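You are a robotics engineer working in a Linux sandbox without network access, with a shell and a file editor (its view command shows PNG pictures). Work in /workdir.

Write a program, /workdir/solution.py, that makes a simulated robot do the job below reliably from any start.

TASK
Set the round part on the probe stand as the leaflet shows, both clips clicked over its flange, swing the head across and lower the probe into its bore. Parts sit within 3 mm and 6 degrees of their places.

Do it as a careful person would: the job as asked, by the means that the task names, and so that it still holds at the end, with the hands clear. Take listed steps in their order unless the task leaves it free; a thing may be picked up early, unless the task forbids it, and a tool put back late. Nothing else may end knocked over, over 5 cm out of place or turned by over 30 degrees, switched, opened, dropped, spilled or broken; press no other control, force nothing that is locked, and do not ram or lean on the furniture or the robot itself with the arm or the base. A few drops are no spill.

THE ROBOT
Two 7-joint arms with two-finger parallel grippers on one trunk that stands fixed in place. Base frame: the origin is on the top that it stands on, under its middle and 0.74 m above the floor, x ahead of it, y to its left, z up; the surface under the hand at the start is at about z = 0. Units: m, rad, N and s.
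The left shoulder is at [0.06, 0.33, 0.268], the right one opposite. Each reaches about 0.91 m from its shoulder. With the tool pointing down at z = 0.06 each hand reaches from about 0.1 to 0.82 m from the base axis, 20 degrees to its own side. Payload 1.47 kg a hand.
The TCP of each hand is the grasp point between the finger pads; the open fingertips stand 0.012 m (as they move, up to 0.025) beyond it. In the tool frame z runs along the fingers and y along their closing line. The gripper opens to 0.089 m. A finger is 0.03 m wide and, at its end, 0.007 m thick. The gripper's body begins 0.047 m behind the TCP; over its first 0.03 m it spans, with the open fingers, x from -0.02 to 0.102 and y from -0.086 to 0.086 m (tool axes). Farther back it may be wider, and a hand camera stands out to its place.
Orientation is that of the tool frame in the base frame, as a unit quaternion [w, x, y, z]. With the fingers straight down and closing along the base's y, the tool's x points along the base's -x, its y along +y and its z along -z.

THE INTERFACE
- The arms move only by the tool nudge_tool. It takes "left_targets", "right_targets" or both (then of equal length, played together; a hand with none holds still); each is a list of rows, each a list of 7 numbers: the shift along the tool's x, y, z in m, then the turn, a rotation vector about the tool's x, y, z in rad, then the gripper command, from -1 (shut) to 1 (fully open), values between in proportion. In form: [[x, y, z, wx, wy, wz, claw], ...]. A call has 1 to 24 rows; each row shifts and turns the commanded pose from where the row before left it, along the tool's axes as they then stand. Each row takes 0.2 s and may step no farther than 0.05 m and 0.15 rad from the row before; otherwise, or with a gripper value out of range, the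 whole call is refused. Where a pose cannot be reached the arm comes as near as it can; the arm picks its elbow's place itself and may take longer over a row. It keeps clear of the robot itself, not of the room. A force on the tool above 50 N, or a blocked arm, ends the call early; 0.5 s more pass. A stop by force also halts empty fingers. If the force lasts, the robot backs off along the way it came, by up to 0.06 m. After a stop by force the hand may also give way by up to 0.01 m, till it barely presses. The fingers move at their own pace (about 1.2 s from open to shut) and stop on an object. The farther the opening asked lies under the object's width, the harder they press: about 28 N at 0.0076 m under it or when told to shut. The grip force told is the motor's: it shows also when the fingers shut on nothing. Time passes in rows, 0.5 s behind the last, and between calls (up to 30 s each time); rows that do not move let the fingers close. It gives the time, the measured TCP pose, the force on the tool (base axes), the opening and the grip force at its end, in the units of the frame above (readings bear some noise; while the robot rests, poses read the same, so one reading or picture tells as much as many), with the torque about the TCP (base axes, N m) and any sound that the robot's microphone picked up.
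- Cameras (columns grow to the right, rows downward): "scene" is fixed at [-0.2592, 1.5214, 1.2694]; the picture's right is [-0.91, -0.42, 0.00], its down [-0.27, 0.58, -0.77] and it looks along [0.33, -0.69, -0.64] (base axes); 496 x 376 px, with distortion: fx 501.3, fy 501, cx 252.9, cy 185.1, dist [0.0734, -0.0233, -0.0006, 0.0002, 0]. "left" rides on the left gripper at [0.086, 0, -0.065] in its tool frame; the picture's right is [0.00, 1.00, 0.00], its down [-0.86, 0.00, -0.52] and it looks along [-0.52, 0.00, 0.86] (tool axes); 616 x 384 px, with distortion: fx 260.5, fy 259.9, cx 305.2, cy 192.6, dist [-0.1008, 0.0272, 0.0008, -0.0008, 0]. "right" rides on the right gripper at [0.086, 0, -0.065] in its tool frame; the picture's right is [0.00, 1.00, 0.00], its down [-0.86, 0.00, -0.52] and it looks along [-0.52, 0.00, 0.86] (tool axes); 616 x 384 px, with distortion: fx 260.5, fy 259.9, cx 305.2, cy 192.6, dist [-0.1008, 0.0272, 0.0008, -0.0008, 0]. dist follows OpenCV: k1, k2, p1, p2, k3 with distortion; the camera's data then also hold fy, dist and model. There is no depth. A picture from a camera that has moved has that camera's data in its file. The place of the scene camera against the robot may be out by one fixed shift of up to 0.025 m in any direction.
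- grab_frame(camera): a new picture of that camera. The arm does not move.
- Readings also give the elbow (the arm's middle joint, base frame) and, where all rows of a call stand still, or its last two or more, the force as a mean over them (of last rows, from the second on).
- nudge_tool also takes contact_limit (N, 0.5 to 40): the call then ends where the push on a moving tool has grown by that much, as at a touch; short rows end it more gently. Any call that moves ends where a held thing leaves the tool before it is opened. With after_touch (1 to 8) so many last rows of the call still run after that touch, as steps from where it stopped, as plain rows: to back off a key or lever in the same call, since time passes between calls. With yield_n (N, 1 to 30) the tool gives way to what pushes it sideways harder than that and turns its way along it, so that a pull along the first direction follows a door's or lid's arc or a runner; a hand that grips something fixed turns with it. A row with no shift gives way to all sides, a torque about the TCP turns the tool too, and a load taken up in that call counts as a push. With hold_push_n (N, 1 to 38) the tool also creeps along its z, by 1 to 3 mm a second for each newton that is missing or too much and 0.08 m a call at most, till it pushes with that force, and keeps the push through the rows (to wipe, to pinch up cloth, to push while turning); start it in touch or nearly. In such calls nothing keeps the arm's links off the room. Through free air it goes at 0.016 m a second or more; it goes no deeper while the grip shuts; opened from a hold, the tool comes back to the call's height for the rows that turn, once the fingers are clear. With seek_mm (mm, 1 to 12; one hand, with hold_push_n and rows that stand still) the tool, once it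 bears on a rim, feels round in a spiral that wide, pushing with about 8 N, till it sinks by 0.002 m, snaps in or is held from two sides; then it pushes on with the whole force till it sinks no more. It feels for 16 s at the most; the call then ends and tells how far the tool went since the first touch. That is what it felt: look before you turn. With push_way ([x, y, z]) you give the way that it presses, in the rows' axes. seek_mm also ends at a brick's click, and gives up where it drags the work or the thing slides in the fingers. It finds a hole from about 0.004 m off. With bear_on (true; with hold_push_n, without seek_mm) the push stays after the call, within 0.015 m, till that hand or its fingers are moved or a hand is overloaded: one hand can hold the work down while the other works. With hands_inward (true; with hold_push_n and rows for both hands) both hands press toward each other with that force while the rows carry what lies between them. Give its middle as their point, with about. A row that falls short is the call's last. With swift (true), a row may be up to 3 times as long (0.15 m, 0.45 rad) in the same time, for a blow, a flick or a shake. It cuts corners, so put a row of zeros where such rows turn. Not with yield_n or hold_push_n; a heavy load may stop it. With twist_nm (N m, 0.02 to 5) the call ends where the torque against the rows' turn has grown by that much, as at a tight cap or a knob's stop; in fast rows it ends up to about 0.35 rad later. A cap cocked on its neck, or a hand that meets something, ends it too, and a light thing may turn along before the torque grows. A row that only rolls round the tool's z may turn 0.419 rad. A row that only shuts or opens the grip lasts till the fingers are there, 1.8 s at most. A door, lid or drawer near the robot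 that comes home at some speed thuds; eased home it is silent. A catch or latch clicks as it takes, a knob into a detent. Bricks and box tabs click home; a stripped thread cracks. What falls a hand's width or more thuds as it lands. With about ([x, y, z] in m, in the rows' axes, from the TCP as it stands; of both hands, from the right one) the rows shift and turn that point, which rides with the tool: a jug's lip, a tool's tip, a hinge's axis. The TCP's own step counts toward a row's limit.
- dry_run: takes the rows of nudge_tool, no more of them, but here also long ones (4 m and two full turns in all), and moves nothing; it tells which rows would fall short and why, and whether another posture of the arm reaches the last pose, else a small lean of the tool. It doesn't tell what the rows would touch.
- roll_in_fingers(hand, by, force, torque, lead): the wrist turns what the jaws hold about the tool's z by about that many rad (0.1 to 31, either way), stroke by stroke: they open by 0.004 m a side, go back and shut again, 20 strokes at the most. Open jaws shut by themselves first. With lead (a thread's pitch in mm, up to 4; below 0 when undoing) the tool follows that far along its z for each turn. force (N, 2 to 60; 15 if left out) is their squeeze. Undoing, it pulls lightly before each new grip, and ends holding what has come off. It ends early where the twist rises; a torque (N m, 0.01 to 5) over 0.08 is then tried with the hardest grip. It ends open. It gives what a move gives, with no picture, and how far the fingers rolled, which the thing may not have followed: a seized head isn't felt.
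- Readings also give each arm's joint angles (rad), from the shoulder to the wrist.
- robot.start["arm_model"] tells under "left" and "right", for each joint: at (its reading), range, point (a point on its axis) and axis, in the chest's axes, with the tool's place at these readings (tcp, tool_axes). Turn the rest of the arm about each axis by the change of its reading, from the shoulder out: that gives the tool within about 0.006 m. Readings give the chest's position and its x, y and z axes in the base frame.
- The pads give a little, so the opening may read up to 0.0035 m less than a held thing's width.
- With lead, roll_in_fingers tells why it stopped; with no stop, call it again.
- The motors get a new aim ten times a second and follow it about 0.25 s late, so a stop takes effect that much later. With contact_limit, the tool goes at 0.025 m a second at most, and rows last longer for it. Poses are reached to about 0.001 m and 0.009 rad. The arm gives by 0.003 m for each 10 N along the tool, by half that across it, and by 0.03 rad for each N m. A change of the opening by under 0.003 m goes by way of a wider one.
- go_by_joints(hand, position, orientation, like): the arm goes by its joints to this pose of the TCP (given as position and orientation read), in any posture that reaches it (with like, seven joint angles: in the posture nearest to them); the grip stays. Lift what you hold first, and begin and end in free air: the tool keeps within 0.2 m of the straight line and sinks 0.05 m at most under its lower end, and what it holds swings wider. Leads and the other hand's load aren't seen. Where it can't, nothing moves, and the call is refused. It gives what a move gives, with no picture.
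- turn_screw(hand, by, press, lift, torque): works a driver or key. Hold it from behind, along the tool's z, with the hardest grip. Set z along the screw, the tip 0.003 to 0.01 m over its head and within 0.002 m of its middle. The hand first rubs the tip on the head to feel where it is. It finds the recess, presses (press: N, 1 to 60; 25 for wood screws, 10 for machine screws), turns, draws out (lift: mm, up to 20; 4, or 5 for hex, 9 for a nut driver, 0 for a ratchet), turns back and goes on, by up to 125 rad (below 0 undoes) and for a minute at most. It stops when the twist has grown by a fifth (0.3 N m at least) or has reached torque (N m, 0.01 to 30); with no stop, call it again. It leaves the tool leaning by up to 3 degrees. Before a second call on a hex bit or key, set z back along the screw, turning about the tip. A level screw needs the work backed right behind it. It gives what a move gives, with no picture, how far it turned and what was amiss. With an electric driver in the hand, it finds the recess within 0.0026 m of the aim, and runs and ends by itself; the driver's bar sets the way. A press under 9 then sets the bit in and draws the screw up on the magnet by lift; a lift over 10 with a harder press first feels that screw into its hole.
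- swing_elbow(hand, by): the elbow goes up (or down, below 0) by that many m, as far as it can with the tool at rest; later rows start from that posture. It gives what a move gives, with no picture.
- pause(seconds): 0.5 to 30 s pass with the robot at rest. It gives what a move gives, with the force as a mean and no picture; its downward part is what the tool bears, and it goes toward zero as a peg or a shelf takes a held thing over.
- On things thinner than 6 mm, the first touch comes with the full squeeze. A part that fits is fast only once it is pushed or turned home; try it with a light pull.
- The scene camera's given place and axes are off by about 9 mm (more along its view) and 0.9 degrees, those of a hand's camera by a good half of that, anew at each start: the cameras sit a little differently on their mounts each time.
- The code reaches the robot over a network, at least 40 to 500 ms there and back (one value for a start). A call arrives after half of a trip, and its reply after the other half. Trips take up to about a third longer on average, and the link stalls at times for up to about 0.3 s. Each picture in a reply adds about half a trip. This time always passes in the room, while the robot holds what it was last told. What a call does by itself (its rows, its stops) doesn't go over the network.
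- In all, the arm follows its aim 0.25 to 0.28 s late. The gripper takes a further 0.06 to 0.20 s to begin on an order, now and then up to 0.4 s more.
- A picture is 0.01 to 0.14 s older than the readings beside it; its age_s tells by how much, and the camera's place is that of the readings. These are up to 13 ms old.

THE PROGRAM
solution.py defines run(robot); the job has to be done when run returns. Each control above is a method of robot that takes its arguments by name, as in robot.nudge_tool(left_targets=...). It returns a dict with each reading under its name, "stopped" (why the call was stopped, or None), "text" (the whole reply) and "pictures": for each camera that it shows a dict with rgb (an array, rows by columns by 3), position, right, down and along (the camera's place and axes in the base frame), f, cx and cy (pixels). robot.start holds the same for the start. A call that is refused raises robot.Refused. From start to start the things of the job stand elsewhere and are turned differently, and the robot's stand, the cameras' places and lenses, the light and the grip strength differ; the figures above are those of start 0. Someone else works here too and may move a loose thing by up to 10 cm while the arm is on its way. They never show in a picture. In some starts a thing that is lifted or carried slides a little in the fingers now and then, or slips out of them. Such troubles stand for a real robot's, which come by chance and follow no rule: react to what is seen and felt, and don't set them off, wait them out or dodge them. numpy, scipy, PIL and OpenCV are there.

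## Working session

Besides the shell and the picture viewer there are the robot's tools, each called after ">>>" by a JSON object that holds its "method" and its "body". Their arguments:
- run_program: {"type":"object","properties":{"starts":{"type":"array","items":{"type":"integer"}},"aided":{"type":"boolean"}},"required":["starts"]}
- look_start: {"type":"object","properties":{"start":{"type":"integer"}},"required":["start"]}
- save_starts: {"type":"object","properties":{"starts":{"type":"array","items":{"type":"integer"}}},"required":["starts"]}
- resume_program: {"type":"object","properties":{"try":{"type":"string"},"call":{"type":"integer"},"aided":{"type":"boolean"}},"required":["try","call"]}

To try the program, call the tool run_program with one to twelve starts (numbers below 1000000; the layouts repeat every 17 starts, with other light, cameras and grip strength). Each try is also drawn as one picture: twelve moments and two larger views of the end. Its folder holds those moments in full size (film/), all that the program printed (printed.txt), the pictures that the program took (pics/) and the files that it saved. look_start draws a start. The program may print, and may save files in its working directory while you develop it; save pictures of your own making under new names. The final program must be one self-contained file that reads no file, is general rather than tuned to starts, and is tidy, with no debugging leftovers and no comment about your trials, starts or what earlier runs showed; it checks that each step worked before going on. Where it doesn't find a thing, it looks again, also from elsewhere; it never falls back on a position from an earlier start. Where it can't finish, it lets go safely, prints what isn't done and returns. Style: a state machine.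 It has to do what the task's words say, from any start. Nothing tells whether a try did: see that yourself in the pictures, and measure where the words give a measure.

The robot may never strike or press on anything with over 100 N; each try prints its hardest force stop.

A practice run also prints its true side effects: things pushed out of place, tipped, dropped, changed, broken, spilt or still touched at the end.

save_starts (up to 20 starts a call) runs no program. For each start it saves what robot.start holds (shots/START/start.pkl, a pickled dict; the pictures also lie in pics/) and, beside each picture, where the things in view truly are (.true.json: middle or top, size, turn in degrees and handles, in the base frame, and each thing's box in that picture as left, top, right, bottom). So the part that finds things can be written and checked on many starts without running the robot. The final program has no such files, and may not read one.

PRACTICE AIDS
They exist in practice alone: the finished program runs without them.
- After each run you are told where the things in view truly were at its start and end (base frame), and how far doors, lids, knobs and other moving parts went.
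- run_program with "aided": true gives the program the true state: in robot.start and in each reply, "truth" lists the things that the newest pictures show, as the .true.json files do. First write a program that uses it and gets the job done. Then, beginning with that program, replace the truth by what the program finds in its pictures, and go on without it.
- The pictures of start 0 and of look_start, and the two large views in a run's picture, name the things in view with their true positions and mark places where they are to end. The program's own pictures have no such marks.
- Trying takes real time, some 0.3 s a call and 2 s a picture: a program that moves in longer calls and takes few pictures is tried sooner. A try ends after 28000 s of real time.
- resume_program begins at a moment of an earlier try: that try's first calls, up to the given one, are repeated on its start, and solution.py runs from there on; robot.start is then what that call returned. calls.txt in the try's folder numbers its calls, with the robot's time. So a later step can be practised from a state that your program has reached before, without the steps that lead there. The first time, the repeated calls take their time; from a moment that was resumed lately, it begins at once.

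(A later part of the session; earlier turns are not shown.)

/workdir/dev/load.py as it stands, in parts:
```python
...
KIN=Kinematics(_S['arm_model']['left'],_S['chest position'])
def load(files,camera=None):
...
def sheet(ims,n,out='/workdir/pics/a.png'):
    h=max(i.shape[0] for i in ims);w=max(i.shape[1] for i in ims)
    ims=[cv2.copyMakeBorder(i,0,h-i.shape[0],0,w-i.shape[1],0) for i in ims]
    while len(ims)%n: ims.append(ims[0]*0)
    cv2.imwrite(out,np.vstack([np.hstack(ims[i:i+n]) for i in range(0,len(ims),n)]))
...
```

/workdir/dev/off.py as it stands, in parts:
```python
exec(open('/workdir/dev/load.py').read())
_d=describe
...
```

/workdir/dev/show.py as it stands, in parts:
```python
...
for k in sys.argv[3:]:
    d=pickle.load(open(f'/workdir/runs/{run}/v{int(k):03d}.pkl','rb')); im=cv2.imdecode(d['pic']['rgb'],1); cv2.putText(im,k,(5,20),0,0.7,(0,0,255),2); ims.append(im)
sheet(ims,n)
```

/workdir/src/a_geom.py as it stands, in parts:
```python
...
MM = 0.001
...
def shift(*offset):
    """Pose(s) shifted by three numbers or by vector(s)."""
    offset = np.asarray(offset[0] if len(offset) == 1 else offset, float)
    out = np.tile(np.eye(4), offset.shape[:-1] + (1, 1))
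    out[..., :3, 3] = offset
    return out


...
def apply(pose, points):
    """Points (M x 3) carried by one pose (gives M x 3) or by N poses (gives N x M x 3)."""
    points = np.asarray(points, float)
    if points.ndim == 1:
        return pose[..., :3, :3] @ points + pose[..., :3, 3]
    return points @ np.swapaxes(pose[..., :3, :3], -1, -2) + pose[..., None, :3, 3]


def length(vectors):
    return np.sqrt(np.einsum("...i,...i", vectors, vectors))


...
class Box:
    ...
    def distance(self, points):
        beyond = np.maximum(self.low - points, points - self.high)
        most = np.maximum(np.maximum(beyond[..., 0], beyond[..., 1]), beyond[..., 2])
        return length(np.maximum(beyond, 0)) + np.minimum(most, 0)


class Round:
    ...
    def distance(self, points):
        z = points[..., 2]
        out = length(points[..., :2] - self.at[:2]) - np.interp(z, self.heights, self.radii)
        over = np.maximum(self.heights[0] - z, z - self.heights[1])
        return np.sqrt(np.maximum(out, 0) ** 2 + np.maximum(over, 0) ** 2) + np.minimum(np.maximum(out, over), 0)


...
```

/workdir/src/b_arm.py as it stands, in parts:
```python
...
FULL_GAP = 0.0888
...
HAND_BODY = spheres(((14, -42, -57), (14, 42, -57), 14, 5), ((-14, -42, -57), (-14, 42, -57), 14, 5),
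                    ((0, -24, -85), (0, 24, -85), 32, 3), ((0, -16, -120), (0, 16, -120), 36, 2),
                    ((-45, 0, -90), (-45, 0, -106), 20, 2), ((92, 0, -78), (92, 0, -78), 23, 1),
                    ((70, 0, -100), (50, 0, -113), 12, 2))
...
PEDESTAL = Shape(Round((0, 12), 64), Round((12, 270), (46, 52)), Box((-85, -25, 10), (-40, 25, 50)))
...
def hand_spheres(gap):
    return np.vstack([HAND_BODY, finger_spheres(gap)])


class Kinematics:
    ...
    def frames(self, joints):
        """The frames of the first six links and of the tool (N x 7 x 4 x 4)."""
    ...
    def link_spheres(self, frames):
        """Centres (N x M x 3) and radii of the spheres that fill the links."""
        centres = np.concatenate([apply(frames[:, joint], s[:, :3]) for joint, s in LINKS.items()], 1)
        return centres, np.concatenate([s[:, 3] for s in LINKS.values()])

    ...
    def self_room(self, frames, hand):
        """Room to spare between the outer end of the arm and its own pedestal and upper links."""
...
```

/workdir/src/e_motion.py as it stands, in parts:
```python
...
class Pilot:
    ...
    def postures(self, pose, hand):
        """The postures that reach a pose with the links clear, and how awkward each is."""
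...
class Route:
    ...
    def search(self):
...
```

```bash
cd /workdir && cat > dev/held.py <<'E'
import sys; exec(open('/workdir/dev/load.py').read())
run=sys.argv[1]; n=int(sys.argv[2]); ims=[]
for k in sys.argv[3:]:
    d=pickle.load(open(f'/workdir/runs/{run}/v{int(k):03d}.pkl','rb')); im=cv2.imdecode(d['pic']['rgb'],1)
    im=cv2.resize(im[90:330,225:385],None,fx=2,fy=2,interpolation=cv2.INTER_CUBIC)
    cv2.putText(im,k,(5,20),0,0.7,(0,0,255),2); ims.append(im)
sheet(ims,n)
E
python dev/held.py 023_start36 4 98 99 100 101 102 103 104
```

```text
(no output)
```

View /workdir/pics/a.png

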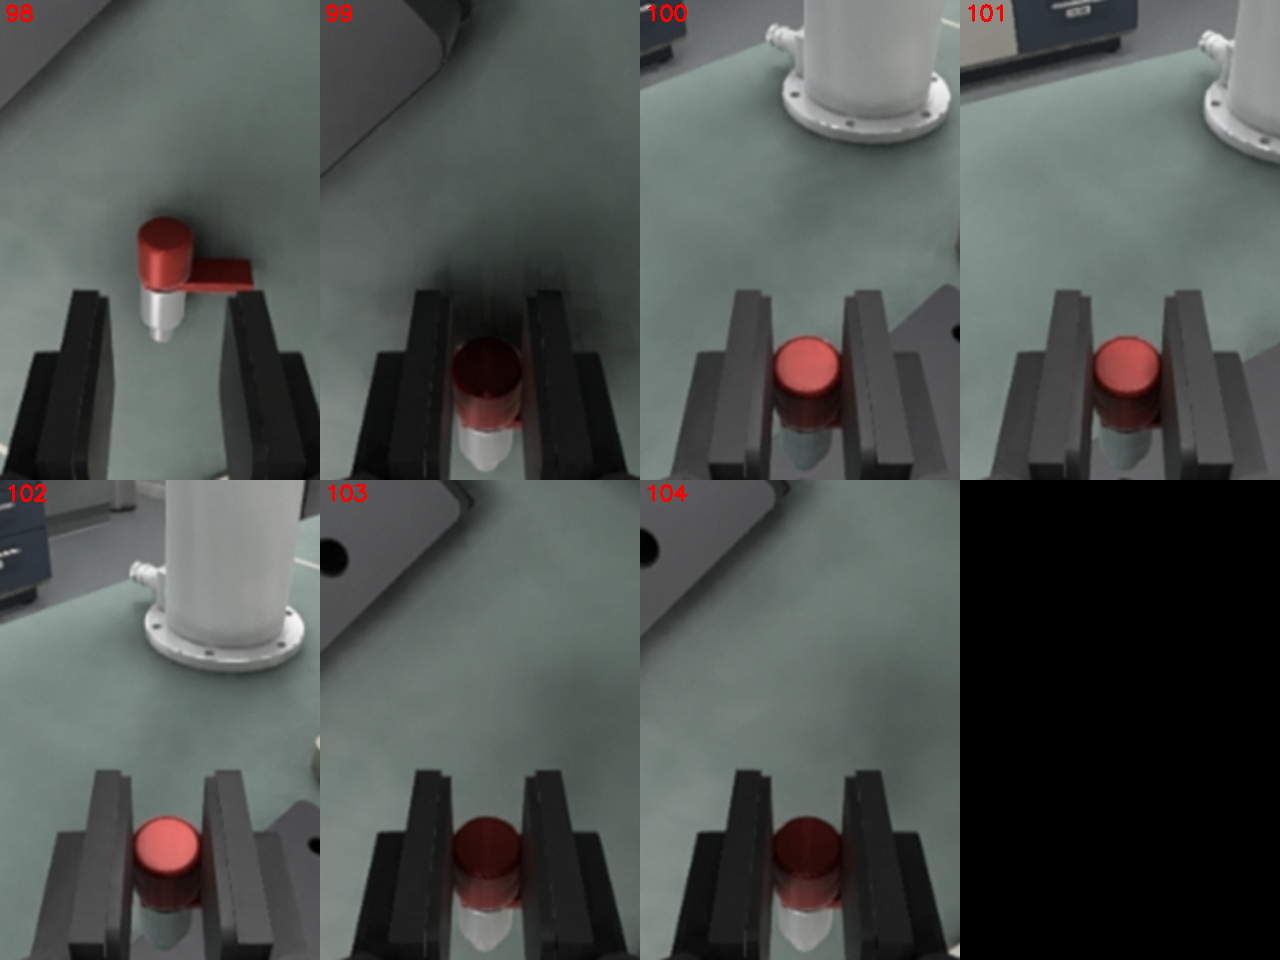

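```bash
cd /workdir && for s in 36 38 39 43; do echo == $s; ./lg 023_start$s | grep -B1 '^# load' | grep PIC | awk '{printf "%s ",$3}'; echo; done; W=330 ./lg 023_start38 108 120; W=330 ./lg 023_start38 318 380
```

```text
== 36
v014 v015 v023 v024 v025 v036 v037 v038 v039 v044 v045 v065 v066 v074 v075 v086 v087 v088 v089 v090 v091 v099 v100 v101 v102 v103 v104 v112 v113 v114 v119 v120 v121 v122 v123 v124 v132 v133 v134 v135 v136 v137 v138 v146 v147 v148 v149 v150 v151 v152 v153 v154 v155 v163 v164 v165 v166 v167 v168 v169 v177 v178 v179 v180 v181 v189 v190 v191 v192 v193 v198 v199 v200 v211 v212 v213 v214 v215 
== 38
v014 v015 v023 v024 v025 v033 v038 v039 v040 v041 v065 v066 v067 v072 v073 v074 v082 v083 v094 v095 v096 v097 
== 39
v017 v018 
== 43
v014 v015 v023 v024 v025 v033 v034 v035 v036 v045 v046 v047 v055 v056 v064 v065 v076 v077 v078 v079 
108 t243.9 go -> [293.7 240.1 86.4] F [-0.7, 0.9, 0.1] gap 19.9 0.0 [ 0.8 -0.6 -0.5 3. -0.4 0.7 -2.7]
109 PIC v032
110 t247.9 nudge10 [ 0. -0. 45.] c-0.55 {lim4.0} -> [293.5 240.6 41.8] F [-0.5, 0.0, -0.4] gap 19.9 0.0
111 t249.6 nudge1 [0. 0. 0.] c-1.00 -> [293.5 240.5 41.8] F [-0.6, -0.6, -0.3] gap 11.7 28.0
112 PIC v033
# load [-4.8 -0.7 4.1] [-0.3 1.7 -0. ]
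113 t253.4 nudge7 [ -0. 0. -45.] c-1.00 {lim13.0} -> [293.7 240.5 86.3] F [-0.4, -0.2, 0.0] gap 0.0 23.2 stopped in row 7 (left hand): the held thing left the tool; the commanded pose is now the measured one
# SETBACK the hand is caught
# STATE recover call 113
114 t255.0 nudge1 [0. 0. 0.] c-0.55 -> [293.5 240.6 86.1] F [0.3, 0.4, -0.1] gap 19.9 0.0
115 t256.3 nudge2 [-0. 0. -0.1] c-0.55 {lim13.0} -> [293.5 240.6 86.1] F [0.0, -0.3, 0.4] gap 19.9 0.1
# STATE choose call 115
# STATE inspect call 115
116 t258.5 nudge1 [0. 0. 0.] c1.00 -> [293.5 240.6 86. ] F [0.1, -0.3, 0.4] gap 88.9 0.0
117 t260.9 go -> [303. 466.5 197.8] F [0.9, 0.2, -0.2] gap 88.9 0.0 [ 0. -0.8 -0.5 2.7 -0.4 1.2 -2.7]
118 t263.2 go -> [231.9 605.6 204.7] F [-0.2, 0.5, 0.4] gap 88.9 0.0 [-0.3 -0.7 -0.6 2.7 -0.5 1. -2.7]
119 t265.5 go -> [239.7 619.7 106.4] F [-0.1, -0.4, 0.5] gap 88.9 0.1 [-0.3 -0.4 -0.8 2.8 -0.6 0.6 -2.7]
120 PIC v034
318 t677.6 go -> [268. 680.5 254.9] F [0.6, 0.4, 0.7] gap 23.8 0.1 [-0.3 -0.3 -0.3 2.4 2.1 -0.7 -2.7]
319 t679.5 go -> [161.6 451.8 72.5] F [-0.7, -0.6, -0.5] gap 23.8 0.0 [ 0. -0.6 -0.9 2.9 2.6 -0.6 -2.5]
320 PIC v093
321 t683.4 nudge10 [-2. 0. 45.] c-0.46 {lim4.0} -> [167.9 448.5 29. ] F [0.5, -0.3, -0.9] gap 23.8 0.0
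322 t685.1 nudge1 [0. 0. 0.] c-1.00 -> [167.9 448.5 29. ] F [-0.6, 0.8, -0.1] gap 15.7 28.0
323 PIC v094
# load [-3.5 0.5 2.4] [ 0. 0.2 -0. ]
324 t688.8 nudge7 [ 2. 0. -45.] c-1.00 {lim13.0} -> [161.3 451.7 74.2] F [1.0, 0.8, 0.3] gap 15.7 28.3
# STATE put call 324
325 t690.3 go -> [160.9 452.9 89.9] F [0.6, 0.5, -0.7] gap 15.7 27.7 [ 0. -0.7 -0.8 2.9 2.6 -0.7 -2.4]
325 go REFUSED it found no way there; nothing moved [-1.38 -0.3 -0.05 2.69 1.8 0.59 -2.5 ]
326 t692.8 go -> [185.9 669.2 154.3] F [0.0, 0.4, -0.5] gap 15.7 28.0 [-0.7 -0.5 -0.4 2.8 2.1 -0.1 -2.4]
327 t694.5 go -> [194.8 750.4 199.4] F [0.3, 1.0, -0.9] gap 15.7 28.1 [-1.3 -0.3 -0.1 2.7 1.8 0.6 -2.5]
328 t697.2 go -> [158.4 608.4 254.6] F [0.6, -0.3, 0.4] gap 15.7 27.6 [-2.7 0.1 0.6 2.5 1. 1.9 -2.6]
329 t699.1 go -> [243.5 571.9 125.3] F [-0.3, 0.2, -0.7] gap 15.7 28.3 [-2.8 0.6 1. 2.7 0.9 1.2 -2.8]
330 PIC v095
# load [-3.2 0.4 2.7] [-0. -1.7 -0. ]
331 t701.0 go -> [240.4 573. 128. ] F [0.1, 0.6, -0.7] gap 15.7 28.0 [-2.8 0.6 0.9 2.6 0.9 1.3 -2.8]
332 PIC v096
# load [-0.6 -0.3 -0.6] [-0. -2.2 -0. ]
333 t704.0 nudge5 [-29. 0. -0.9] c-1.00 {lim4.0} -> [240.2 573. 98.4] F [-0.3, -0.3, -0.8] gap 15.7 28.2
334 t705.6 nudge11 [-18.5 -0. -0.6] c-1.00 {lim4.0} -> [240.8 572.8 93.3] F [-0.4, 0.2, 0.5] gap 15.7 28.1 stopped in row 4 touch
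335 t708.3 nudge8 [0. 0. 0.] c-1.00 {'hold_push_n': 6.0, } -> [240.7 573.3 89.9] F [1.5, -0.6, 0.6] gap 15.7 28.1
336 t711.0 nudge8 [0. 0. 0.] c-1.00 {'hold_push_n': 8.0, , 'seek_mm': 5} -> [243. 572.7 80.9] F [0.6, 0.3, 1.2] gap 15.7 27.9 went: [0.002, -0.0001, -0.0011] heard: snap SANK
# height 10.6 -> -1.8 off [ 2.7 -0.3]
337 t713.6 nudge8 [0. 0. 0.] c-1.00 {'hold_push_n': 5.0, } -> [243.7 572.4 81. ] F [2.8, 1.8, 1.8] gap 15.7 28.2
338 t715.5 nudge4 [ 0.4 -0. 0. ] c-1.00 -> [243.7 572.5 81. ] F [1.9, -0.1, 2.4] gap 15.7 27.5
339 t717.2 nudge4 [ 0.4 -0. 0. ] c-1.00 -> [243.7 572.5 81. ] F [3.9, 0.2, -0.5] gap 15.7 27.8
340 t719.0 nudge4 [ 0.4 -0. 0. ] c-1.00 -> [243.2 572. 80.9] F [0.8, 0.9, -0.4] gap 15.7 27.4 heard: pop
341 t720.8 nudge4 [ 0.4 -0. 0. ] c-1.00 -> [243.2 572. 80.9] F [0.5, 0.3, -0.5] gap 15.7 27.9
342 t722.6 nudge4 [ 0.4 -0. 0. ] c-1.00 -> [243.2 572.7 82. ] F [1.3, -0.8, 0.0] gap 15.7 27.9
343 t724.5 nudge4 [ 0.4 -0. 0. ] c-1.00 -> [243.2 572.7 81.9] F [1.8, -0.6, 1.5] gap 15.7 28.1
344 t725.8 nudge2 [-2.4 0. -0.1] c-1.00 -> [243.6 572.4 80.8] F [0.5, -0.6, 3.4] gap 15.7 28.1 heard: snap
345 t728.3 nudge8 [0. 0. 0.] c-1.00 {'hold_push_n': 8.0, } -> [243.6 572.5 80.7] F [-1.3, -1.5, 7.1] gap 15.7 27.8
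346 t730.0 nudge4 [ 0.4 -0. 0. ] c-1.00 -> [243.7 572.5 80.8] F [-0.6, -1.4, 7.2] gap 15.7 27.9
347 t731.7 nudge4 [ 0.4 -0. 0. ] c-1.00 -> [243.7 572.5 80.9] F [-0.7, -0.5, 7.0] gap 15.7 28.4
348 t733.5 nudge4 [ 0.4 -0. 0. ] c-1.00 -> [243.7 572.4 80.9] F [-0.9, -1.1, 8.0] gap 15.7 28.0
349 t735.3 nudge4 [ 0.4 -0. 0. ] c-1.00 -> [243.8 572.5 80.9] F [-0.1, -2.0, 3.1] gap 15.7 27.7
350 t737.0 nudge4 [ 0.4 -0. 0. ] c-1.00 -> [243.7 572.4 80.9] F [2.0, -1.4, 2.6] gap 15.7 27.9
351 t738.7 nudge4 [ 0.4 -0. 0. ] c-1.00 -> [243.8 572.5 80.9] F [0.5, -2.4, 4.3] gap 15.7 28.2
352 t740.1 nudge2 [-2.4 0. -0.1] c-1.00 -> [243.8 572.5 80.8] F [-2.3, -1.8, 10.3] gap 15.7 28.2
353 t742.6 nudge8 [0. 0. 0.] c-1.00 {'hold_push_n': 11.0, } -> [243.8 572.5 80.7] F [-1.9, -1.4, 9.3] gap 15.7 28.1
354 t744.4 nudge4 [ 0.4 -0. 0. ] c-1.00 -> [243.7 572.4 80.5] F [1.3, -0.5, 8.9] gap 15.7 28.0
355 t746.1 nudge4 [ 0.4 -0. 0. ] c-1.00 -> [243.7 572.4 80.5] F [0.9, 0.6, 9.3] gap 15.7 28.0
356 t747.9 nudge4 [ 0.4 -0. 0. ] c-1.00 -> [243.8 572.4 80.6] F [1.1, 0.1, 6.2] gap 15.7 28.0
357 t749.6 nudge4 [ 0.4 -0. 0. ] c-1.00 -> [243.7 572.4 80.6] F [1.4, 0.2, 5.8] gap 15.7 27.8
358 t751.4 nudge4 [ 0.4 -0. 0. ] c-1.00 -> [243.8 572.4 80.6] F [2.8, -0.7, 3.0] gap 15.7 27.7
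359 t753.0 nudge4 [ 0.4 -0. 0. ] c-1.00 -> [243.8 572.4 80.7] F [3.5, -0.6, -0.1] gap 15.7 28.3
360 t754.3 nudge2 [-2.4 0. -0.1] c-1.00 -> [243.7 572.4 80.7] F [1.9, -0.1, 6.5] gap 15.7 27.8
# SETBACK the clip does not click home
# STATE recover call 360
361 t757.5 nudge8 [46.9 -0.1 2.3] c-1.00 {lim13.0} -> [243.7 573.1 125.4] F [0.0, -0.1, -0.3] gap 15.7 28.1 heard: pop
362 t759.8 go -> [212.9 615.1 290.3] F [0.1, -0.3, 0.0] gap 15.7 27.9 [-2.5 -0.1 0.6 2.6 1.2 2. -2.4]
363 t762.4 go -> [208.1 750.7 238.7] F [0.0, 0.3, -0.3] gap 15.7 27.4 [-1.3 -0.4 -0.1 2.7 2. 0.6 -2.5]
364 t765.5 go -> [157.3 453.7 106. ] F [-0.1, 1.1, -0.6] gap 15.7 28.4 [-0. -0.7 -0.8 2.8 2.7 -0.8 -2.5]
365 t766.8 go -> [161.7 452.6 73.8] F [0.3, 0.2, 0.2] gap 15.7 27.7 [ 0. -0.6 -0.9 2.9 2.6 -0.6 -2.5]
366 PIC v097
# load [-1.5 -0.2 -2.1] [ 0. -3.4 0. ]
367 t769.0 go -> [153.1 455.1 122.8] F [0.5, -0.3, -0.9] gap 15.7 27.9 [-0. -0.8 -0.8 2.8 2.6 -0.9 -2.4]
368 t770.3 go -> [160.6 453.8 93.2] F [-0.1, 0.1, 0.3] gap 15.7 27.6 [-0.1 -0.7 -0.7 2.9 2.7 -0.7 -2.5]
369 t771.5 go -> [161.5 454. 90.3] F [-0.1, 0.3, -0.2] gap 15.7 28.3 [-0.2 -0.6 -0.7 2.9 2.7 -0.6 -2.5]
370 t772.7 go -> [161.9 454. 89. ] F [0.3, -0.1, -0.4] gap 15.7 27.6 [-0.2 -0.6 -0.7 2.9 2.7 -0.6 -2.5]
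371 t773.9 go -> [161.9 454. 89.1] F [-0.8, 0.0, -1.2] gap 15.7 27.9 [-0.2 -0.6 -0.7 2.9 2.7 -0.6 -2.5]
372 t775.0 go -> [161.9 454. 89.1] F [0.0, 0.4, 0.4] gap 15.7 27.9 [-0.2 -0.6 -0.7 2.9 2.7 -0.6 -2.5]
373 t776.2 go -> [161.9 454. 89.1] F [0.3, 0.3, -1.5] gap 15.7 28.1 [-0.2 -0.6 -0.7 2.9 2.7 -0.6 -2.5]
374 t777.4 go -> [161.9 454. 89.1] F [0.7, 0.0, -0.9] gap 15.7 27.5 [-0.2 -0.6 -0.7 2.9 2.7 -0.6 -2.5]
375 t778.6 go -> [161.9 454. 89.1] F [0.1, 0.2, -1.4] gap 15.7 27.8 [-0.2 -0.6 -0.7 2.9 2.7 -0.6 -2.5]
376 t779.7 go -> [161.9 454. 89.1] F [-0.5, -0.2, 0.1] gap 15.7 27.6 [-0.2 -0.6 -0.7 2.9 2.7 -0.6 -2.5]
377 t780.9 go -> [161.9 454. 89.1] F [-0.1, -0.3, -0.4] gap 15.7 27.8 [-0.2 -0.6 -0.7 2.9 2.7 -0.6 -2.5]
378 t782.1 go -> [161.9 454. 89.1] F [0.0, -0.3, -1.3] gap 15.7 28.3 [-0.2 -0.6 -0.7 2.9 2.7 -0.6 -2.5]
379 t783.2 go -> [161.9 454. 89.1] F [0.5, -1.0, -0.9] gap 15.7 27.9 [-0.2 -0.6 -0.7 2.9 2.7 -0.6 -2.5]
380 t784.4 go -> [161.9 454. 89.1] F [-0.1, 0.4, -0.8] gap 15.7 28.1 [-0.2 -0.6 -0.7 2.9 2.7 -0.6 -2.5]
```

```bash
cd /workdir && cat > dev/held.py <<'E'
import sys; exec(open('/workdir/dev/load.py').read())
n=int(sys.argv[1]); ims=[]
for k in sys.argv[2:]:
    if '_' in k: run=k; continue
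    d=pickle.load(open(f'/workdir/runs/{run}/v{int(k):03d}.pkl','rb')); im=cv2.imdecode(d['pic']['rgb'],1)
    im=cv2.resize(im[170:370,225:385],None,fx=1.3,fy=1.3,interpolation=cv2.INTER_CUBIC)
    cv2.putText(im,run[-2:]+':'+k,(5,20),0,0.6,(0,0,255),2); ims.append(im)
sheet(ims,n)
E
python dev/held.py 7 023_start39 17 18 023_start43 14 15 23 24 25 33 34 35 36 45 46 47 55 56 64 65 76 77 78 023_start38 33 38 39 40 72 73 74; head -c 1500 runs/023_start39/calls.txt; ls runs/023_start39 | head -20
```

```text
1 2.0 s nudge_tool
2 4.1 s nudge_tool
3 8.4 s go_by_joints
4 10.2 s go_by_joints
5 10.5 s grab_frame
6 13.3 s go_by_joints
7 13.7 s grab_frame
8 15.7 s go_by_joints
9 16.0 s grab_frame
10 19.5 s go_by_joints
11 19.9 s grab_frame
12 28.8 s go_by_joints
13 30.0 s go_by_joints
14 30.3 s grab_frame
15 32.4 s go_by_joints
16 35.4 s go_by_joints
17 37.0 s go_by_joints
18 37.3 s grab_frame
19 39.5 s go_by_joints
20 42.7 s go_by_joints
21 45.9 s go_by_joints
22 47.7 s go_by_joints
23 48.0 s grab_frame
24 50.1 s go_by_joints
25 52.4 s go_by_joints
26 54.6 s go_by_joints
27 56.5 s go_by_joints
28 56.8 s grab_frame
29 60.6 s go_by_joints
30 63.4 s go_by_joints
31 63.7 s grab_frame
32 66.3 s go_by_joints
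33 66.7 s grab_frame
34 100.0 s go_by_joints
35 100.3 s grab_frame
36 103.1 s go_by_joints
37 106.0 s go_by_joints
38 106.3 s grab_frame
39 109.2 s go_by_joints
40 111.3 s go_by_joints
41 113.0 s go_by_joints
42 114.6 s go_by_joints
43 116.2 s go_by_joints
44 119.2 s go_by_joints
45 119.6 s grab_frame
46 125.8 s nudge_tool
47 128.1 s go_by_joints
48 131.1 s go_by_joints
49 134.2 s go_by_joints
50 136.8 s nudge_tool
51 138.0 s go_by_joints
52 138.3 s grab_frame
53 140.7 s go_by_joints
54 141.0 s grab_frame
55 145.0 s go_by_joints
56 146.7 s go_by_joints
57 147.0 s grab_frame
58 152.9 s nudge_tool
59 154.7 s go_by_joints
60 157.5 s go_by_joints
61 157.8 s grab_frame
62 161.3 s nudge_tool
63 163.1 s nudge_tool
64 163.4 s grab_frame
65 166.6 s nudge_tool
66 168.3 s go_by_joints
67 170.6 s gocalls.txt
film
film.png
log.txt
pics
printed.txt
s033.pkl
s045.pkl
s049.pkl
s057.pkl
solution.py
v000.pkl
v001.pkl
v002.pkl
v003.pkl
v004.pkl
v005.pkl
v006.pkl
v007.pkl
v008.pkl
```

View /workdir/pics/a.png

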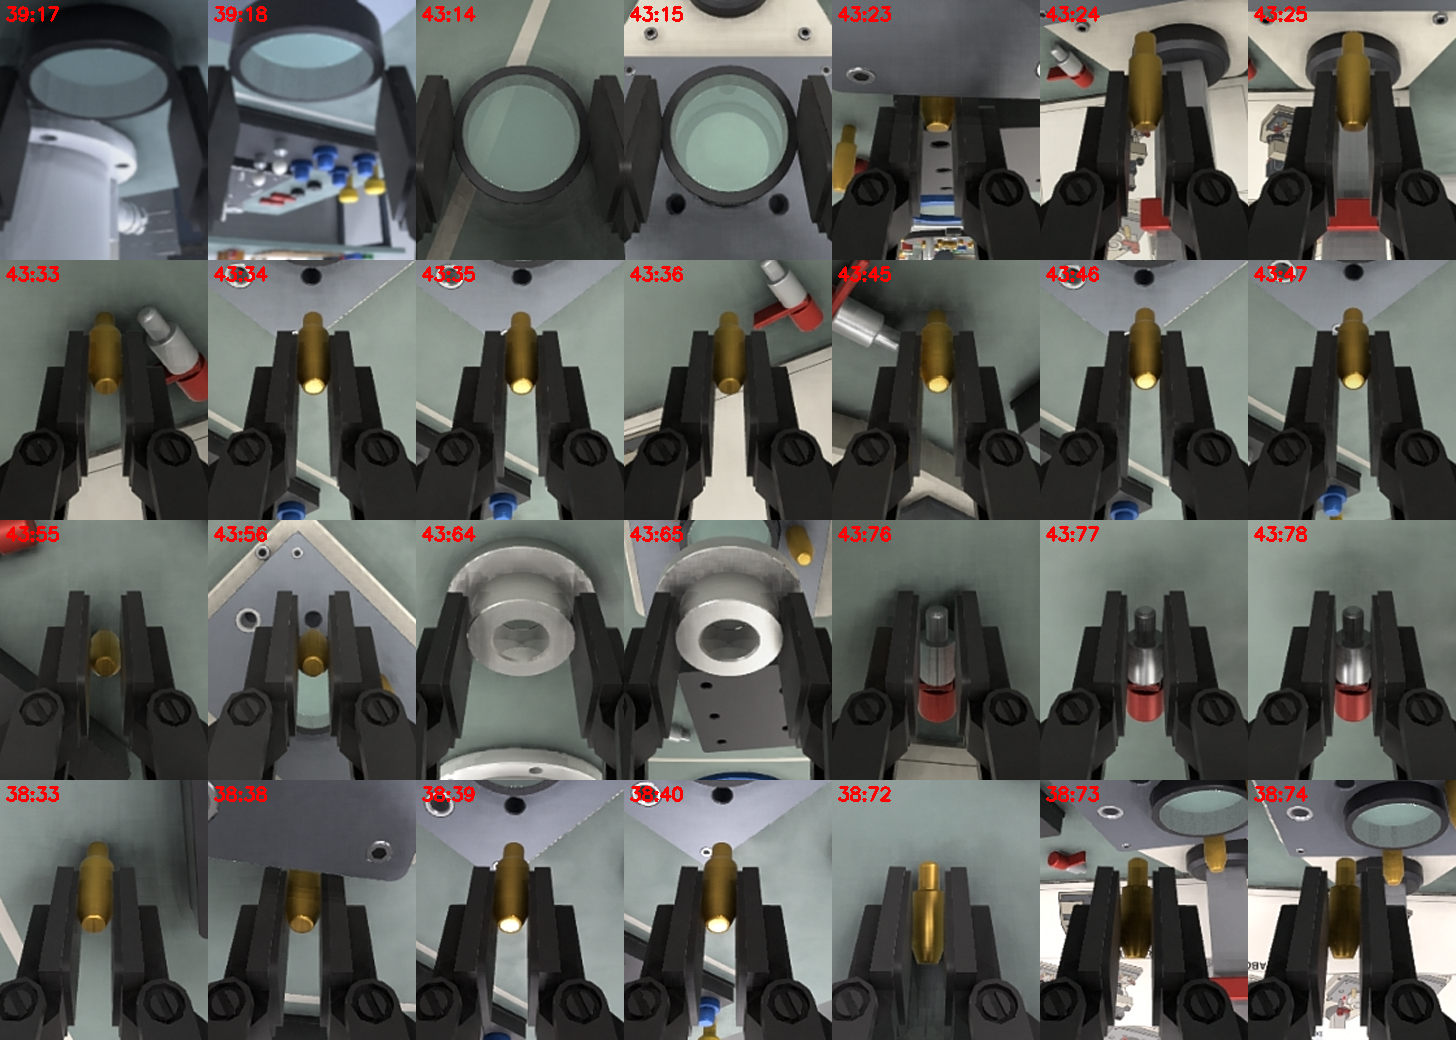

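```bash
cd /workdir && W=250 ./lg 023_start43 | grep -v ' go -> \|PIC\|STATE' | sed -n '11,28p;52,92p'; grep -h REFUSED runs/023_start36/log.txt | awk '{$1="";print}' | sort | uniq -c
```

```text
# clip q0.62 mid [401.5 420.6 10.3] tilt 85.6 axis 8 x -84/18
# clip q0.60 mid [196.5 256.2 7.6] tilt 90.9 axis 151 x -119/-5
# glass insert q0.90 mid [330.5 699.3 7. ] tilt 0.0 axis 6 x 20/-0
# plan the glass insert [263. 518.] 6.6 lean 60 60 width 52.0 lift [-26. -9. 48.] at [-21.1 -0. 24.3]
42 t104.2 nudge1 [0. 0. 0.] c0.35 -> [253.5 740.6 104.3] F [0.4, -0.4, -0.2] gap 59.8 0.1
49 t117.2 nudge12 [-27.5 0. 47.6] c0.35 {lim4.0} -> [320.7 695.7 30.4] F [-0.1, -0.4, -0.5] gap 59.8 0.0
50 t119.1 nudge1 [0. 0. 0.] c-1.00 -> [320.8 695. 30.5] F [-0.2, 0.1, -0.5] gap 51.7 20.5
# load [-0.9 -0.2 0.3] [ 0. -2. 0.]
52 t122.8 nudge9 [ 27.5 0. -47.6] c-1.00 {lim13.0} -> [294.5 686.8 78.8] F [-0.9, 0.0, -0.8] gap 51.7 20.6
# load [-0.2 0.1 -0.1] [ 0. -1.5 0. ]
56 t128.5 nudge6 [-31.2 0. 18. ] c-1.00 {lim4.0} -> [251.6 517. 75.1] F [0.0, 1.5, 3.3] gap 51.2 20.4
57 t129.9 nudge7 [-10. 0. 5.7] c-1.00 {lim4.0} -> [251.8 517.4 70.9] F [-0.3, -0.1, 0.3] gap 51.2 19.7 stopped in row 4 touch
58 t132.3 nudge8 [0. 0. 0.] c-1.00 {'hold_push_n': 6.0, } -> [252.6 517.5 70.7] F [-0.5, 0.2, 3.1] gap 51.2 20.5
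59 t137.7 nudge8 [0. 0. 0.] c-1.00 {'hold_push_n': 8.0, , 'seek_mm': 5} -> [251.5 517.2 70.4] F [1.4, 1.0, 0.0] gap 51.2 20.7 went: [-0.0011, -0.0005, -0.0002] SANK
# height 5.4 -> 4.9 off [-0.9 -0.4]
60 t139.1 nudge1 [0. 0. 0.] c0.31 -> [251.5 517.2 70.4] F [-0.4, 0.4, 0.0] gap 57.7 0.0
61 t141.8 nudge7 [ 34.9 -0.1 -19.7] c0.31 {lim13.0} -> [251. 517.1 109.7] F [0.2, 0.9, 0.0] gap 57.7 0.1
62 t143.7 nudge1 [0. 0. 0.] c1.00 -> [251. 517.1 109.6] F [-0.6, 0.9, -0.9] gap 88.8 0.0
132 t269.4 nudge1 [0. 0. 0.] c-1.00 -> [395.7 376.8 41.6] F [-0.2, -0.2, 0.3] gap 12.1 21.0
# load [-3.8 -0.8 3.1] [0.5 0. 0. ]
134 t272.7 nudge7 [ 0. 0. -45.] c-1.00 {lim13.0} -> [396.1 375.4 86.5] F [0.4, 0.7, -0.2] gap 12.1 20.7
# load [-2.3 1.1 1.3] [-0.3 1.3 -0. ]
# load [-1.2 0.1 1.6] [ 0.2 1.3 -0. ]
# SETBACK the hand cannot bring the centring pin to its place
# load [ 0.8 -1.3 0.3] [0. 0. 0.]
145 t296.2 nudge7 [ 1.8 0. 41. ] c-1.00 {lim4.0} -> [391.7 375.8 47.7] F [0.4, -0.9, -0.9] gap 12.1 21.0
146 t298.2 nudge5 [0.3 0. 6.5] c-1.00 {lim4.0} -> [390.5 377.5 41.8] F [-0.6, 0.0, 0.3] gap 12.1 21.3 stopped in row 5 touch
147 t299.6 nudge1 [0. 0. 0.] c-0.59 -> [390.6 377.5 40.8] F [0.0, -0.3, -0.3] gap 17.6 0.1
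148 t302.7 nudge8 [ -2.3 0. -47.6] c-0.59 {lim13.0} -> [390. 377.4 88.7] F [0.6, -0.8, 0.8] gap 17.6 0.1
149 t304.8 nudge1 [0. 0. 0.] c1.00 -> [390.1 377.3 88.6] F [-1.1, -0.2, 0.5] gap 88.7 0.0
# centring pin q0.84 mid [192.3 332.8 18.5] tilt 0.0 axis 8 x 102/0
# plan centring pin 2 [238. 543.] 1.7 lean 0 0 width 12.0 lift [ 0. 0. 45.] at [-9. -0. 41.4]
159 t329.5 nudge1 [0. 0. 0.] c-0.55 -> [192.9 440.4 90.6] F [-0.5, 0.2, -0.4] gap 19.8 0.0
165 t340.9 nudge10 [ 0. -0. 45.] c-0.55 {lim4.0} -> [195.8 325.2 46.4] F [-0.4, 0.2, -0.2] gap 19.8 0.0
# SETBACK the fingers touched something on their way to the centring pin
166 t341.9 nudge1 [0. 0. 0.] c-0.55 -> [195.8 325.2 46.4] F [0.2, -0.4, 0.2] gap 19.8 0.1
167 t344.8 nudge7 [ -0. 0. -45.] c-0.55 {lim13.0} -> [197.2 325. 91.1] F [-0.7, 0.5, 0.1] gap 19.8 0.1
168 t346.8 nudge1 [0. 0. 0.] c1.00 -> [196.9 325.1 90.9] F [0.7, 0.2, -0.2] gap 88.8 0.0
# centring pin q0.85 mid [384.7 379.6 18.5] tilt 0.0 axis -62 x 121/0
# plan centring pin 2 [238. 543.] 0.7 lean 0 0 width 12.0 lift [-0. -0. 45.] at [ 9. -0. 41.4]
177 t364.9 nudge1 [0. 0. 0.] c-0.55 -> [387.8 395.6 106. ] F [-0.6, 0.7, -0.5] gap 20.3 0.1
180 t370.0 nudge10 [ 0. -0. 45.] c-0.55 {lim4.0} -> [378.7 385.7 42.4] F [0.8, 0.3, -0.3] gap 20.3 0.0
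181 t371.4 nudge1 [0. 0. 0.] c-1.00 -> [379. 385.7 42. ] F [0.1, -0.3, 0.5] gap 12.1 21.1
# load [-2.6 0.3 1.5] [-0. -0.7 -0. ]
183 t374.7 nudge7 [ -0. -0. -45.] c-1.00 {lim13.0} -> [379. 386. 86.8] F [-0.4, -0.2, -1.3] gap 12.1 20.8
# load [-2.4 0.6 4.1] [ 0.1 2.2 -0. ]
# load [-0.7 -0.4 0.8] [0.1 0.6 0. ]
190 t385.4 nudge5 [ 1.1 0. 29. ] c-1.00 {lim4.0} -> [235.6 547.8 89.5] F [0.8, -0.3, 0.3] gap 12.1 20.9
191 t387.1 nudge11 [ 0.7 -0. 18.5] c-1.00 {lim4.0} -> [234.9 547.7 82.8] F [0.7, 0.9, 0.0] gap 11.9 21.0 stopped in row 4 touch
192 t389.5 nudge8 [0. 0. 0.] c-1.00 {'hold_push_n': 6.0, } -> [235.4 547.7 82.6] F [-3.1, 1.8, 3.3] gap 11.9 21.0
193 t392.7 nudge8 [0. 0. 0.] c-1.00 {'hold_push_n': 8.0, , 'seek_mm': 5} -> [233.5 548.4 70.3] F [-0.8, -0.7, 0.3] gap 11.9 21.2 went: [-0.0019, 0.0006, -0.0121] SANK
# height 8.6 -> -3.9 off [-1.3 1.7]
194 t394.1 nudge1 [0. 0. 0.] c-0.59 -> [233.6 548.4 70.2] F [-0.3, 0.2, -0.4] gap 17.9 0.0
195 t397.1 nudge8 [ -1.4 0.1 -48.9] c-0.59 {lim13.0} -> [233.5 548.9 119.8] F [-1.0, 0.3, 0.4] gap 17.9 0.1
196 t399.2 nudge1 [0. 0. 0.] c1.00 -> [234.1 549.1 119.7] F [0.3, 0.2, 0.3] gap 88.8 0.1
# check centring pin 2 0.66 [ 0.3 0.3 -0.2 0.7 -0.5 -0. ]
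# centring pin q0.81 mid [192.4 332.7 18.5] tilt 0.0 axis -13 x 165/0
# plan centring pin 3 [238. 492.] 2.1 lean 30 30 width 12.0 lift [ 0. -0. 45.] at [-22.5 0. 38.6]
214 t432.3 nudge1 [0. 0. 0.] c-0.55 -> [192.1 225.5 91.2] F [-0.4, -0.2, -0.4] gap 20.3 0.1
      2  go_by_joints REFUSED it found no way there; nothing moved [ 0.67 -0.65 -0.4 2.97 -0.28 1.34 0.08]
      1  go_by_joints REFUSED it found no way there; nothing moved [ 0.67 -0.65 -0.42 2.96 -0.28 1.36 0.09]
      1  go_by_joints REFUSED it found no way there; nothing moved [ 0.78 -0.69 -0.47 2.98 -0.35 1.37 0.07]
      1  go_by_joints REFUSED it found no way there; nothing moved [ 0.84 -0.22 -0.49 2. 2.01 -0. -0.16]
      3  go_by_joints REFUSED it found no way there; nothing moved [ 0.86 -0.7 -0.47 3. -0.39 1.35 0.03]
      2  go_by_joints REFUSED it found no way there; nothing moved [ 0.86 -0.7 -0.47 3.01 -0.39 1.35 0.03]
      1  go_by_joints REFUSED it found no way there; nothing moved [ 0.94 -0.7 -0.51 2.24 2.82 -1.53 -0.23]
      2  go_by_joints REFUSED it found no way there; nothing moved [ 0.95 -0.33 -0.38 2.34 1.42 -0.44 -0. ]
      2  go_by_joints REFUSED it found no way there; nothing moved [ 1.01 -0.76 -0.56 3.02 -0.48 1.39 0.03]
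      2  go_by_joints REFUSED it found no way there; nothing moved [ 1.08 -0.71 -0.61 2.67 1.69 -0.06 -0.99]
      3  go_by_joints REFUSED it found no way there; nothing moved [ 1.12 -0.69 -0.61 2.96 -0.43 1.39 -0.33]
      2  go_by_joints REFUSED it found no way there; nothing moved [ 1.14 -0.82 -0.7 3.01 -0.57 1.45 0.1 ]
      2  go_by_joints REFUSED it found no way there; nothing moved [ 1.15 -0.83 -0.7 3.01 -0.57 1.45 0.1 ]
      1  go_by_joints REFUSED it found no way there; nothing moved [ 1.24 -0.78 -0.71 2.99 -0.55 1.45 -0.18]
      1  go_by_joints REFUSED it found no way there; nothing moved [ 1.25 -0.77 -0.7 2.98 -0.53 1.44 -0.27]
      2  go_by_joints REFUSED it found no way there; nothing moved [ 1.25 -0.79 -0.72 2.98 -0.55 1.45 -0.18]
      1  go_by_joints REFUSED it found no way there; nothing moved [ 1.29 -0.76 -0.72 2.97 -0.54 1.45 -0.31]
      1  go_by_joints REFUSED it found no way there; nothing moved [ 1.39 -0.27 -0.91 2.08 2.06 -0.78 2.68]
      2  go_by_joints REFUSED it found no way there; nothing moved [ 1.6 -0. -0.92 2.34 1.77 -0.14 2.73]
      1  go_by_joints REFUSED it found no way there; nothing moved [ 1.83 0.25 -1.09 2.36 1.3 0.31 2.69]
      1  go_by_joints REFUSED it found no way there; nothing moved [ 2.29 0.5 -1.51 2.4 0.75 0.77 2.75]
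      1  go_by_joints REFUSED it found no way there; nothing moved [-0.05 -0.36 0.52 2.63 0.22 0.86 2.7 ]
      2  go_by_joints REFUSED it found no way there; nothing moved [-0.17 -0.43 0.21 2.51 -1.67 -0.29 -0.96]
      1  go_by_joints REFUSED it found no way there; nothing moved [-0.18 -0.51 0.5 2.43 1.28 -0.01 -2.21]
      1  go_by_joints REFUSED it found no way there; nothing moved [-0.22 -0.36 0.69 2.66 0.3 0.82 2.66]
      1  go_by_joints REFUSED it found no way there; nothing moved [-0.25 -0.22 0.77 2.38 0.73 0.29 -2.41]
      1  go_by_joints REFUSED it found no way there; nothing moved [-0.33 -0.42 0.81 2.62 0.4 0.86 2.57]
      1  go_by_joints REFUSED it found no way there; nothing moved [-0.42 -0.45 0.36 2.84 -1.92 -0.91 1.27]
      1  go_by_joints REFUSED it found no way there; nothing moved [-0.49 -0.7 0.13 2.32 -2.84 -1.24 -0.7 ]
```

```bash
cd /workdir && W=250 ./lg 023_start43 159 166; python - <<'E'
import pickle,glob
for f in sorted(glob.glob('runs/021_*/v012.pkl'))[:1]:
    d=pickle.load(open(f,'rb')); t=d['truth']; print(type(t)); 
    for x in (t['things'] if isinstance(t,dict) else t)[:3]: print(x)
E
ls runs | tr '\n' ' '
```

```text
159 t329.5 nudge1 [0. 0. 0.] c-0.55 -> [192.9 440.4 90.6] F [-0.5, 0.2, -0.4] gap 19.8 0.0
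160 t331.4 go -> [271.3 267. 168.4] F [0.2, 0.6, -0.4] gap 19.8 0.2 [ 0.6 0.3 -1.4 2.8 1. 1.9 2.7]
161 t334.4 go -> [412.8 260.6 110.5] F [-0.4, -0.5, 0.3] gap 19.8 0.0 [ 0.7 -0.4 -0.6 2.8 2. 0.2 2.9]
162 t336.0 go -> [291.2 330.7 79.9] F [-1.0, -0.2, -0.1] gap 19.8 0.1 [ 0.8 -0.4 -0.6 2.8 2.5 -0.4 2.7]
163 t337.3 go -> [195.6 325.2 85.8] F [-0.8, 0.3, -0.7] gap 19.8 0.0 [ 0.8 -0.5 -0.5 2.9 2.8 -0.7 2.7]
164 PIC v040
165 t340.9 nudge10 [ 0. -0. 45.] c-0.55 {lim4.0} -> [195.8 325.2 46.4] F [-0.4, 0.2, -0.2] gap 19.8 0.0
# SETBACK the fingers touched something on their way to the centring pin
# STATE recover call 165
166 t341.9 nudge1 [0. 0. 0.] c-0.55 -> [195.8 325.2 46.4] F [0.2, -0.4, 0.2] gap 19.8 0.1
<class 'list'>
{'name': 'glass insert', 'centre': [0.332, 0.675, 0.007], 'size': [0.052, 0.052, 0.014], 'yaw': 53.0, 'tilt': 0, 'foot_top_z': [0.0, 0.014]}
{'name': 'round part', 'centre': [0.126, 0.548, 0.012], 'size': [0.058, 0.058, 0.024], 'yaw': -125.0, 'tilt': 0, 'foot_top_z': [0.0, 0.024]}
{'name': 'centring pin', 'centre': [0.351, 0.215, 0.019], 'size': [0.012, 0.012, 0.037], 'yaw': -169.0, 'tilt': 0, 'foot_top_z': [0.0, 0.037]}
002_start0 003_start0 004_start0 005_start0 006_start0 007_start1 008_start1 009_start8 010_start0 011_start1 011_start12 011_start5 011_start8 012_start13 012_start4 012_start6 012_start8 013_start8 014_start8 015_start4 016_start4 017_start4 018_start4 018_start9 019_start4 020_start4 021_start17 021_start18 021_start19 021_start20 021_start22 021_start23 021_start24 021_start25 022_start26 022_start27 022_start28 022_start29 022_start30 022_start31 022_start32 022_start33 023_start36 023_start38 023_start39 023_start43 
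```

```bash
cd /workdir && cat > dev/refus.py <<'E'
exec(open('/workdir/dev/load.py').read())
import re
ref=[];acc=[]
for f in glob.glob('runs/02*/log.txt'):
    L=open(f).read().split('\n'); gap=FULL_GAP; cur=None
    for l in L:
        m=re.search(r'gap ([\d.]+)',l)
        if m: gap=float(m.group(1))*MM
        if 'REFUSED' in l:
            q=np.array(l.split('[')[-1].strip(']').split(),float); ref.append((q,gap,cur,f[5:16]+':'+l.split()[0]))
        elif 'go_by_joints ->' in l and l.count('[')>2: cur=np.array(l.split('[')[3].split(']')[0].split(),float)
for f in glob.glob('runs/02*/v*.pkl'):
    st=pickle.load(open(f,'rb'))['state']; acc.append((np.array(st['left_joint angles']),st['left_finger_gap']))
def parts(q,gap):
    fr=KIN.frames(q); c,r=KIN.link_spheres(fr); c=c[0]; h=hand_spheres(gap); hc=apply(fr[0,6],h[:,:3])
    ped=lambda c,r:(PEDESTAL.pieces[1].distance(c-KIN.base[:3,3])-r).min()
    pair=lambda a,ra,b,rb:(length(a[:,None]-b)-ra[:,None]-rb).min()
    o=KIN.owner; n=len(HAND_BODY); G={'body':slice(0,15),'back':slice(15,17),'cam':slice(17,20),'fing':slice(n,None)}
    out=[ped(hc[s],h[s,3]) for s in G.values()]+[ped(c[o==k],r[o==k]) for k in (3,4,5)]
    out+=[pair(c[o<=2],r[o<=2],hc,h[:,3]),pair(c[o<=2],r[o<=2],c[o>=4],r[o>=4]),pair(c[o==3],r[o==3],hc,h[:,3]),KIN.self_room(fr,h)[0]]
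    return np.array(out)*1e3
A=np.array([parts(*a) for a in acc]); print(len(A),'ped:body back cam fing l3 l4 l5 | up-hand up-wrist l3-hand self')
for k in range(4): print(np.sort(A,0)[k].round())
seen=set()
for q,gap,cur,name in ref:
    p=parts(q,gap)
    if p[-1]<20 and tuple(q) not in seen: seen.add(tuple(q)); print(name,q,p.round(),(KIN.frames(q)[0,6,:3,3]*1e3).round(), 'leg',np.abs(q-cur).max().round(1))
print(parts(min(KIN.postures(shift(.1958,.3252,.0464)@[p.tool for p in load(['runs/023_start43/v040.pkl'])][0]@shift(0,0,0)*0+shift(0,0,-.0394)@load(['runs/023_start43/v040.pkl'])[0].tool),key=lambda q:np.abs(q-[.8,-.5,-.5,2.9,2.8,-.7,2.7]).sum()),.02).round())
print(KIN.low,KIN.high)
E
OMP_NUM_THREADS=1 python dev/refus.py
```

```text
936 ped:body back cam fing l3 l4 l5 | up-hand up-wrist l3-hand self
[ 29.  28.  25.  22. 107.  52.  33.  35.  33.  53.   1.]
[ 34.  28.  27.  23. 112.  52.  35.  35.  33.  53.   2.]
[ 34.  28.  29.  24. 117.  52.  36.  36.  34.  55.   3.]
[ 35.  29.  29.  24. 119.  55.  38.  37.  34.  61.   3.]
022_start29:89 [ 1.53 -0.56 -0.89  2.84  2.73 -0.81 -1.83] [ 32.  37. 116.  32. 158. 124.  51.  49.  49. 160.   8.] [168. 265.  94.] leg 1.2
022_start29:91 [ 1.4  -0.58 -0.92  2.84  2.7  -0.82 -1.84] [ 35.  36. 119.  35. 158. 122.  53.  51.  50. 159.  11.] [178. 285.  93.] leg 0.1
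023_start39:39 [ 0.44 -0.54  0.02  2.97  0.27  1.27  0.3 ] [ 53.  67. 149.  30. 148.  98. 100.  82.  84. 203.  16.] [140. 229.  92.] leg 1.2
023_start39:49 [ 2.48 -0.62 -1.36  2.78  2.64 -0.87 -2.03] [ 38.  31. 127.  29. 159. 130.  66.  55.  67. 154.   7.] [110. 231.  77.] leg 0.2
023_start39:49 [ 2.44 -0.67 -1.28  2.77  2.66 -0.94 -2.  ] [ 37.  32. 126.  27. 163. 135.  66.  47.  64. 147.   8.] [107. 230.  93.] leg 0.1
023_start36:132 [ 0.86 -0.7  -0.47  3.01 -0.39  1.35  0.03] [ 46.  44. 139.  30. 139. 124.  84.  66.  82. 195.  16.] [167. 312.  89.] leg 0.7
023_start36:220 [ 1.01 -0.76 -0.56  3.02 -0.48  1.39  0.03] [ 41.  44. 135.  31. 135. 125.  79.  64.  75. 191.  17.] [168. 311.  89.] leg 0.8
023_start36:221 [ 0.78 -0.69 -0.47  2.98 -0.35  1.37  0.07] [ 54.  47. 145.  34. 144. 131.  92.  66.  88. 193.  20.] [170. 315.  96.] leg 0.2
023_start36:233 [ 1.12 -0.69 -0.61  2.96 -0.43  1.39 -0.33] [ 43.  65. 139.  35. 144. 136.  96.  82.  92. 193.  18.] [169. 294.  94.] leg 0.4
023_start36:246 [ 1.14 -0.82 -0.7   3.01 -0.57  1.45  0.1 ] [ 40.  45. 134.  32. 132. 126.  78.  64.  73. 186.  16.] [169. 313.  89.] leg 1.0
023_start36:247 [ 1.24 -0.78 -0.71  2.99 -0.55  1.45 -0.18] [ 35.  57. 130.  31. 135. 130.  84.  74.  79. 187.   9.] [167. 303.  91.] leg 0.3
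023_start36:247 [ 1.29 -0.76 -0.72  2.97 -0.54  1.45 -0.31] [ 37.  66. 131.  33. 139. 134.  90.  81.  85. 188.   9.] [168. 297.  93.] leg 0.2
023_start36:259 [ 1.15 -0.83 -0.7   3.01 -0.57  1.45  0.1 ] [ 41.  45. 135.  33. 132. 126.  78.  64.  73. 186.  17.] [169. 310.  90.] leg 1.0
023_start36:260 [ 1.25 -0.79 -0.72  2.98 -0.55  1.45 -0.18] [ 39.  60. 134.  35. 137. 132.  87.  75.  82. 187.  14.] [170. 299.  93.] leg 0.3
023_start36:261 [ 1.25 -0.77 -0.7   2.98 -0.53  1.44 -0.27] [ 37.  62. 132.  33. 138. 132.  87.  78.  83. 189.  10.] [167. 297.  92.] leg 0.1
021_start17:83 [ 0.63 -0.33 -0.41  2.83  2.84 -0.78  2.83] [ 28.  40. 112.  25. 163. 130.  50.  50.  51. 165.   1.] [184. 347.  96.] leg 1.0
021_start17:95 [ 1.01 -0.56 -0.88  2.84  2.74 -0.81 -1.83] [ 31.  37. 115.  31. 159. 125.  51.  48.  48. 160.   7.] [185. 325.  95.] leg 0.2
021_start23:85 [ 0.62 -0.43 -0.31  2.96  0.1   1.18 -2.83] [ 58. 130.  29.  32. 142. 107. 104.  55.  87. 204.   5.] [153. 250.  74.] leg 1.5
021_start23:86 [ 0.69 -0.5  -0.27  2.96  0.07  1.19 -2.46] [ 57. 130.  58.  32. 146. 110. 106.  73.  87. 206.  18.] [156. 241.  82.] leg 0.4
021_start23:93 [ 1.88 -0.67 -0.05  2.99 -0.17  1.41 -0.17] [ 37.  38. 131.  13. 151. 123.  83.  55.  84. 190.  -1.] [ 69. 233. 107.] leg 1.0
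021_start23:95 [ 1.74 -0.66 -0.01  2.98 -0.12  1.41 -0.14] [ 43.  38. 134.  19. 152. 123.  85.  55.  86. 190.   5.] [ 71. 234. 109.] leg 0.1
021_start20:55 [-0.66 -0.3  -0.81  2.85  0.16  1.32 -2.77] [ 53. 123.  50.  20. 154. 129. 118.  64. 105. 191.   6.] [146. 417.  91.] leg 1.3
021_start20:76 [-0.61 -0.27  1.04  2.83 -0.13  1.28  2.77] [ 59. 129.  53.  24. 155. 150. 125.  65.  59. 195.  10.] [182. 356.  81.] leg 0.7
021_start20:78 [-0.58 -0.27  0.93  2.8  -0.11  1.34  2.72] [ 63. 133.  58.  26. 162. 157. 130.  66.  71. 191.  12.] [182. 355.  92.] leg 0.1
022_start33:54 [ 1.15 -0.36 -1.11  2.81  0.04  1.33 -2.7 ] [ 62. 132.  52.  26. 159. 145. 128.  63. 113. 193.  12.] [159. 255.  92.] leg 0.2
[ 30.  51. 104.  30. 143. 103.  43.  71.  41. 191.   6.]
[-3.054 -2.025 -3.054 -0.052 -3.054 -1.658 -3.054] [3.054 2.059 3.054 3.159 3.054 3.107 3.054]
```

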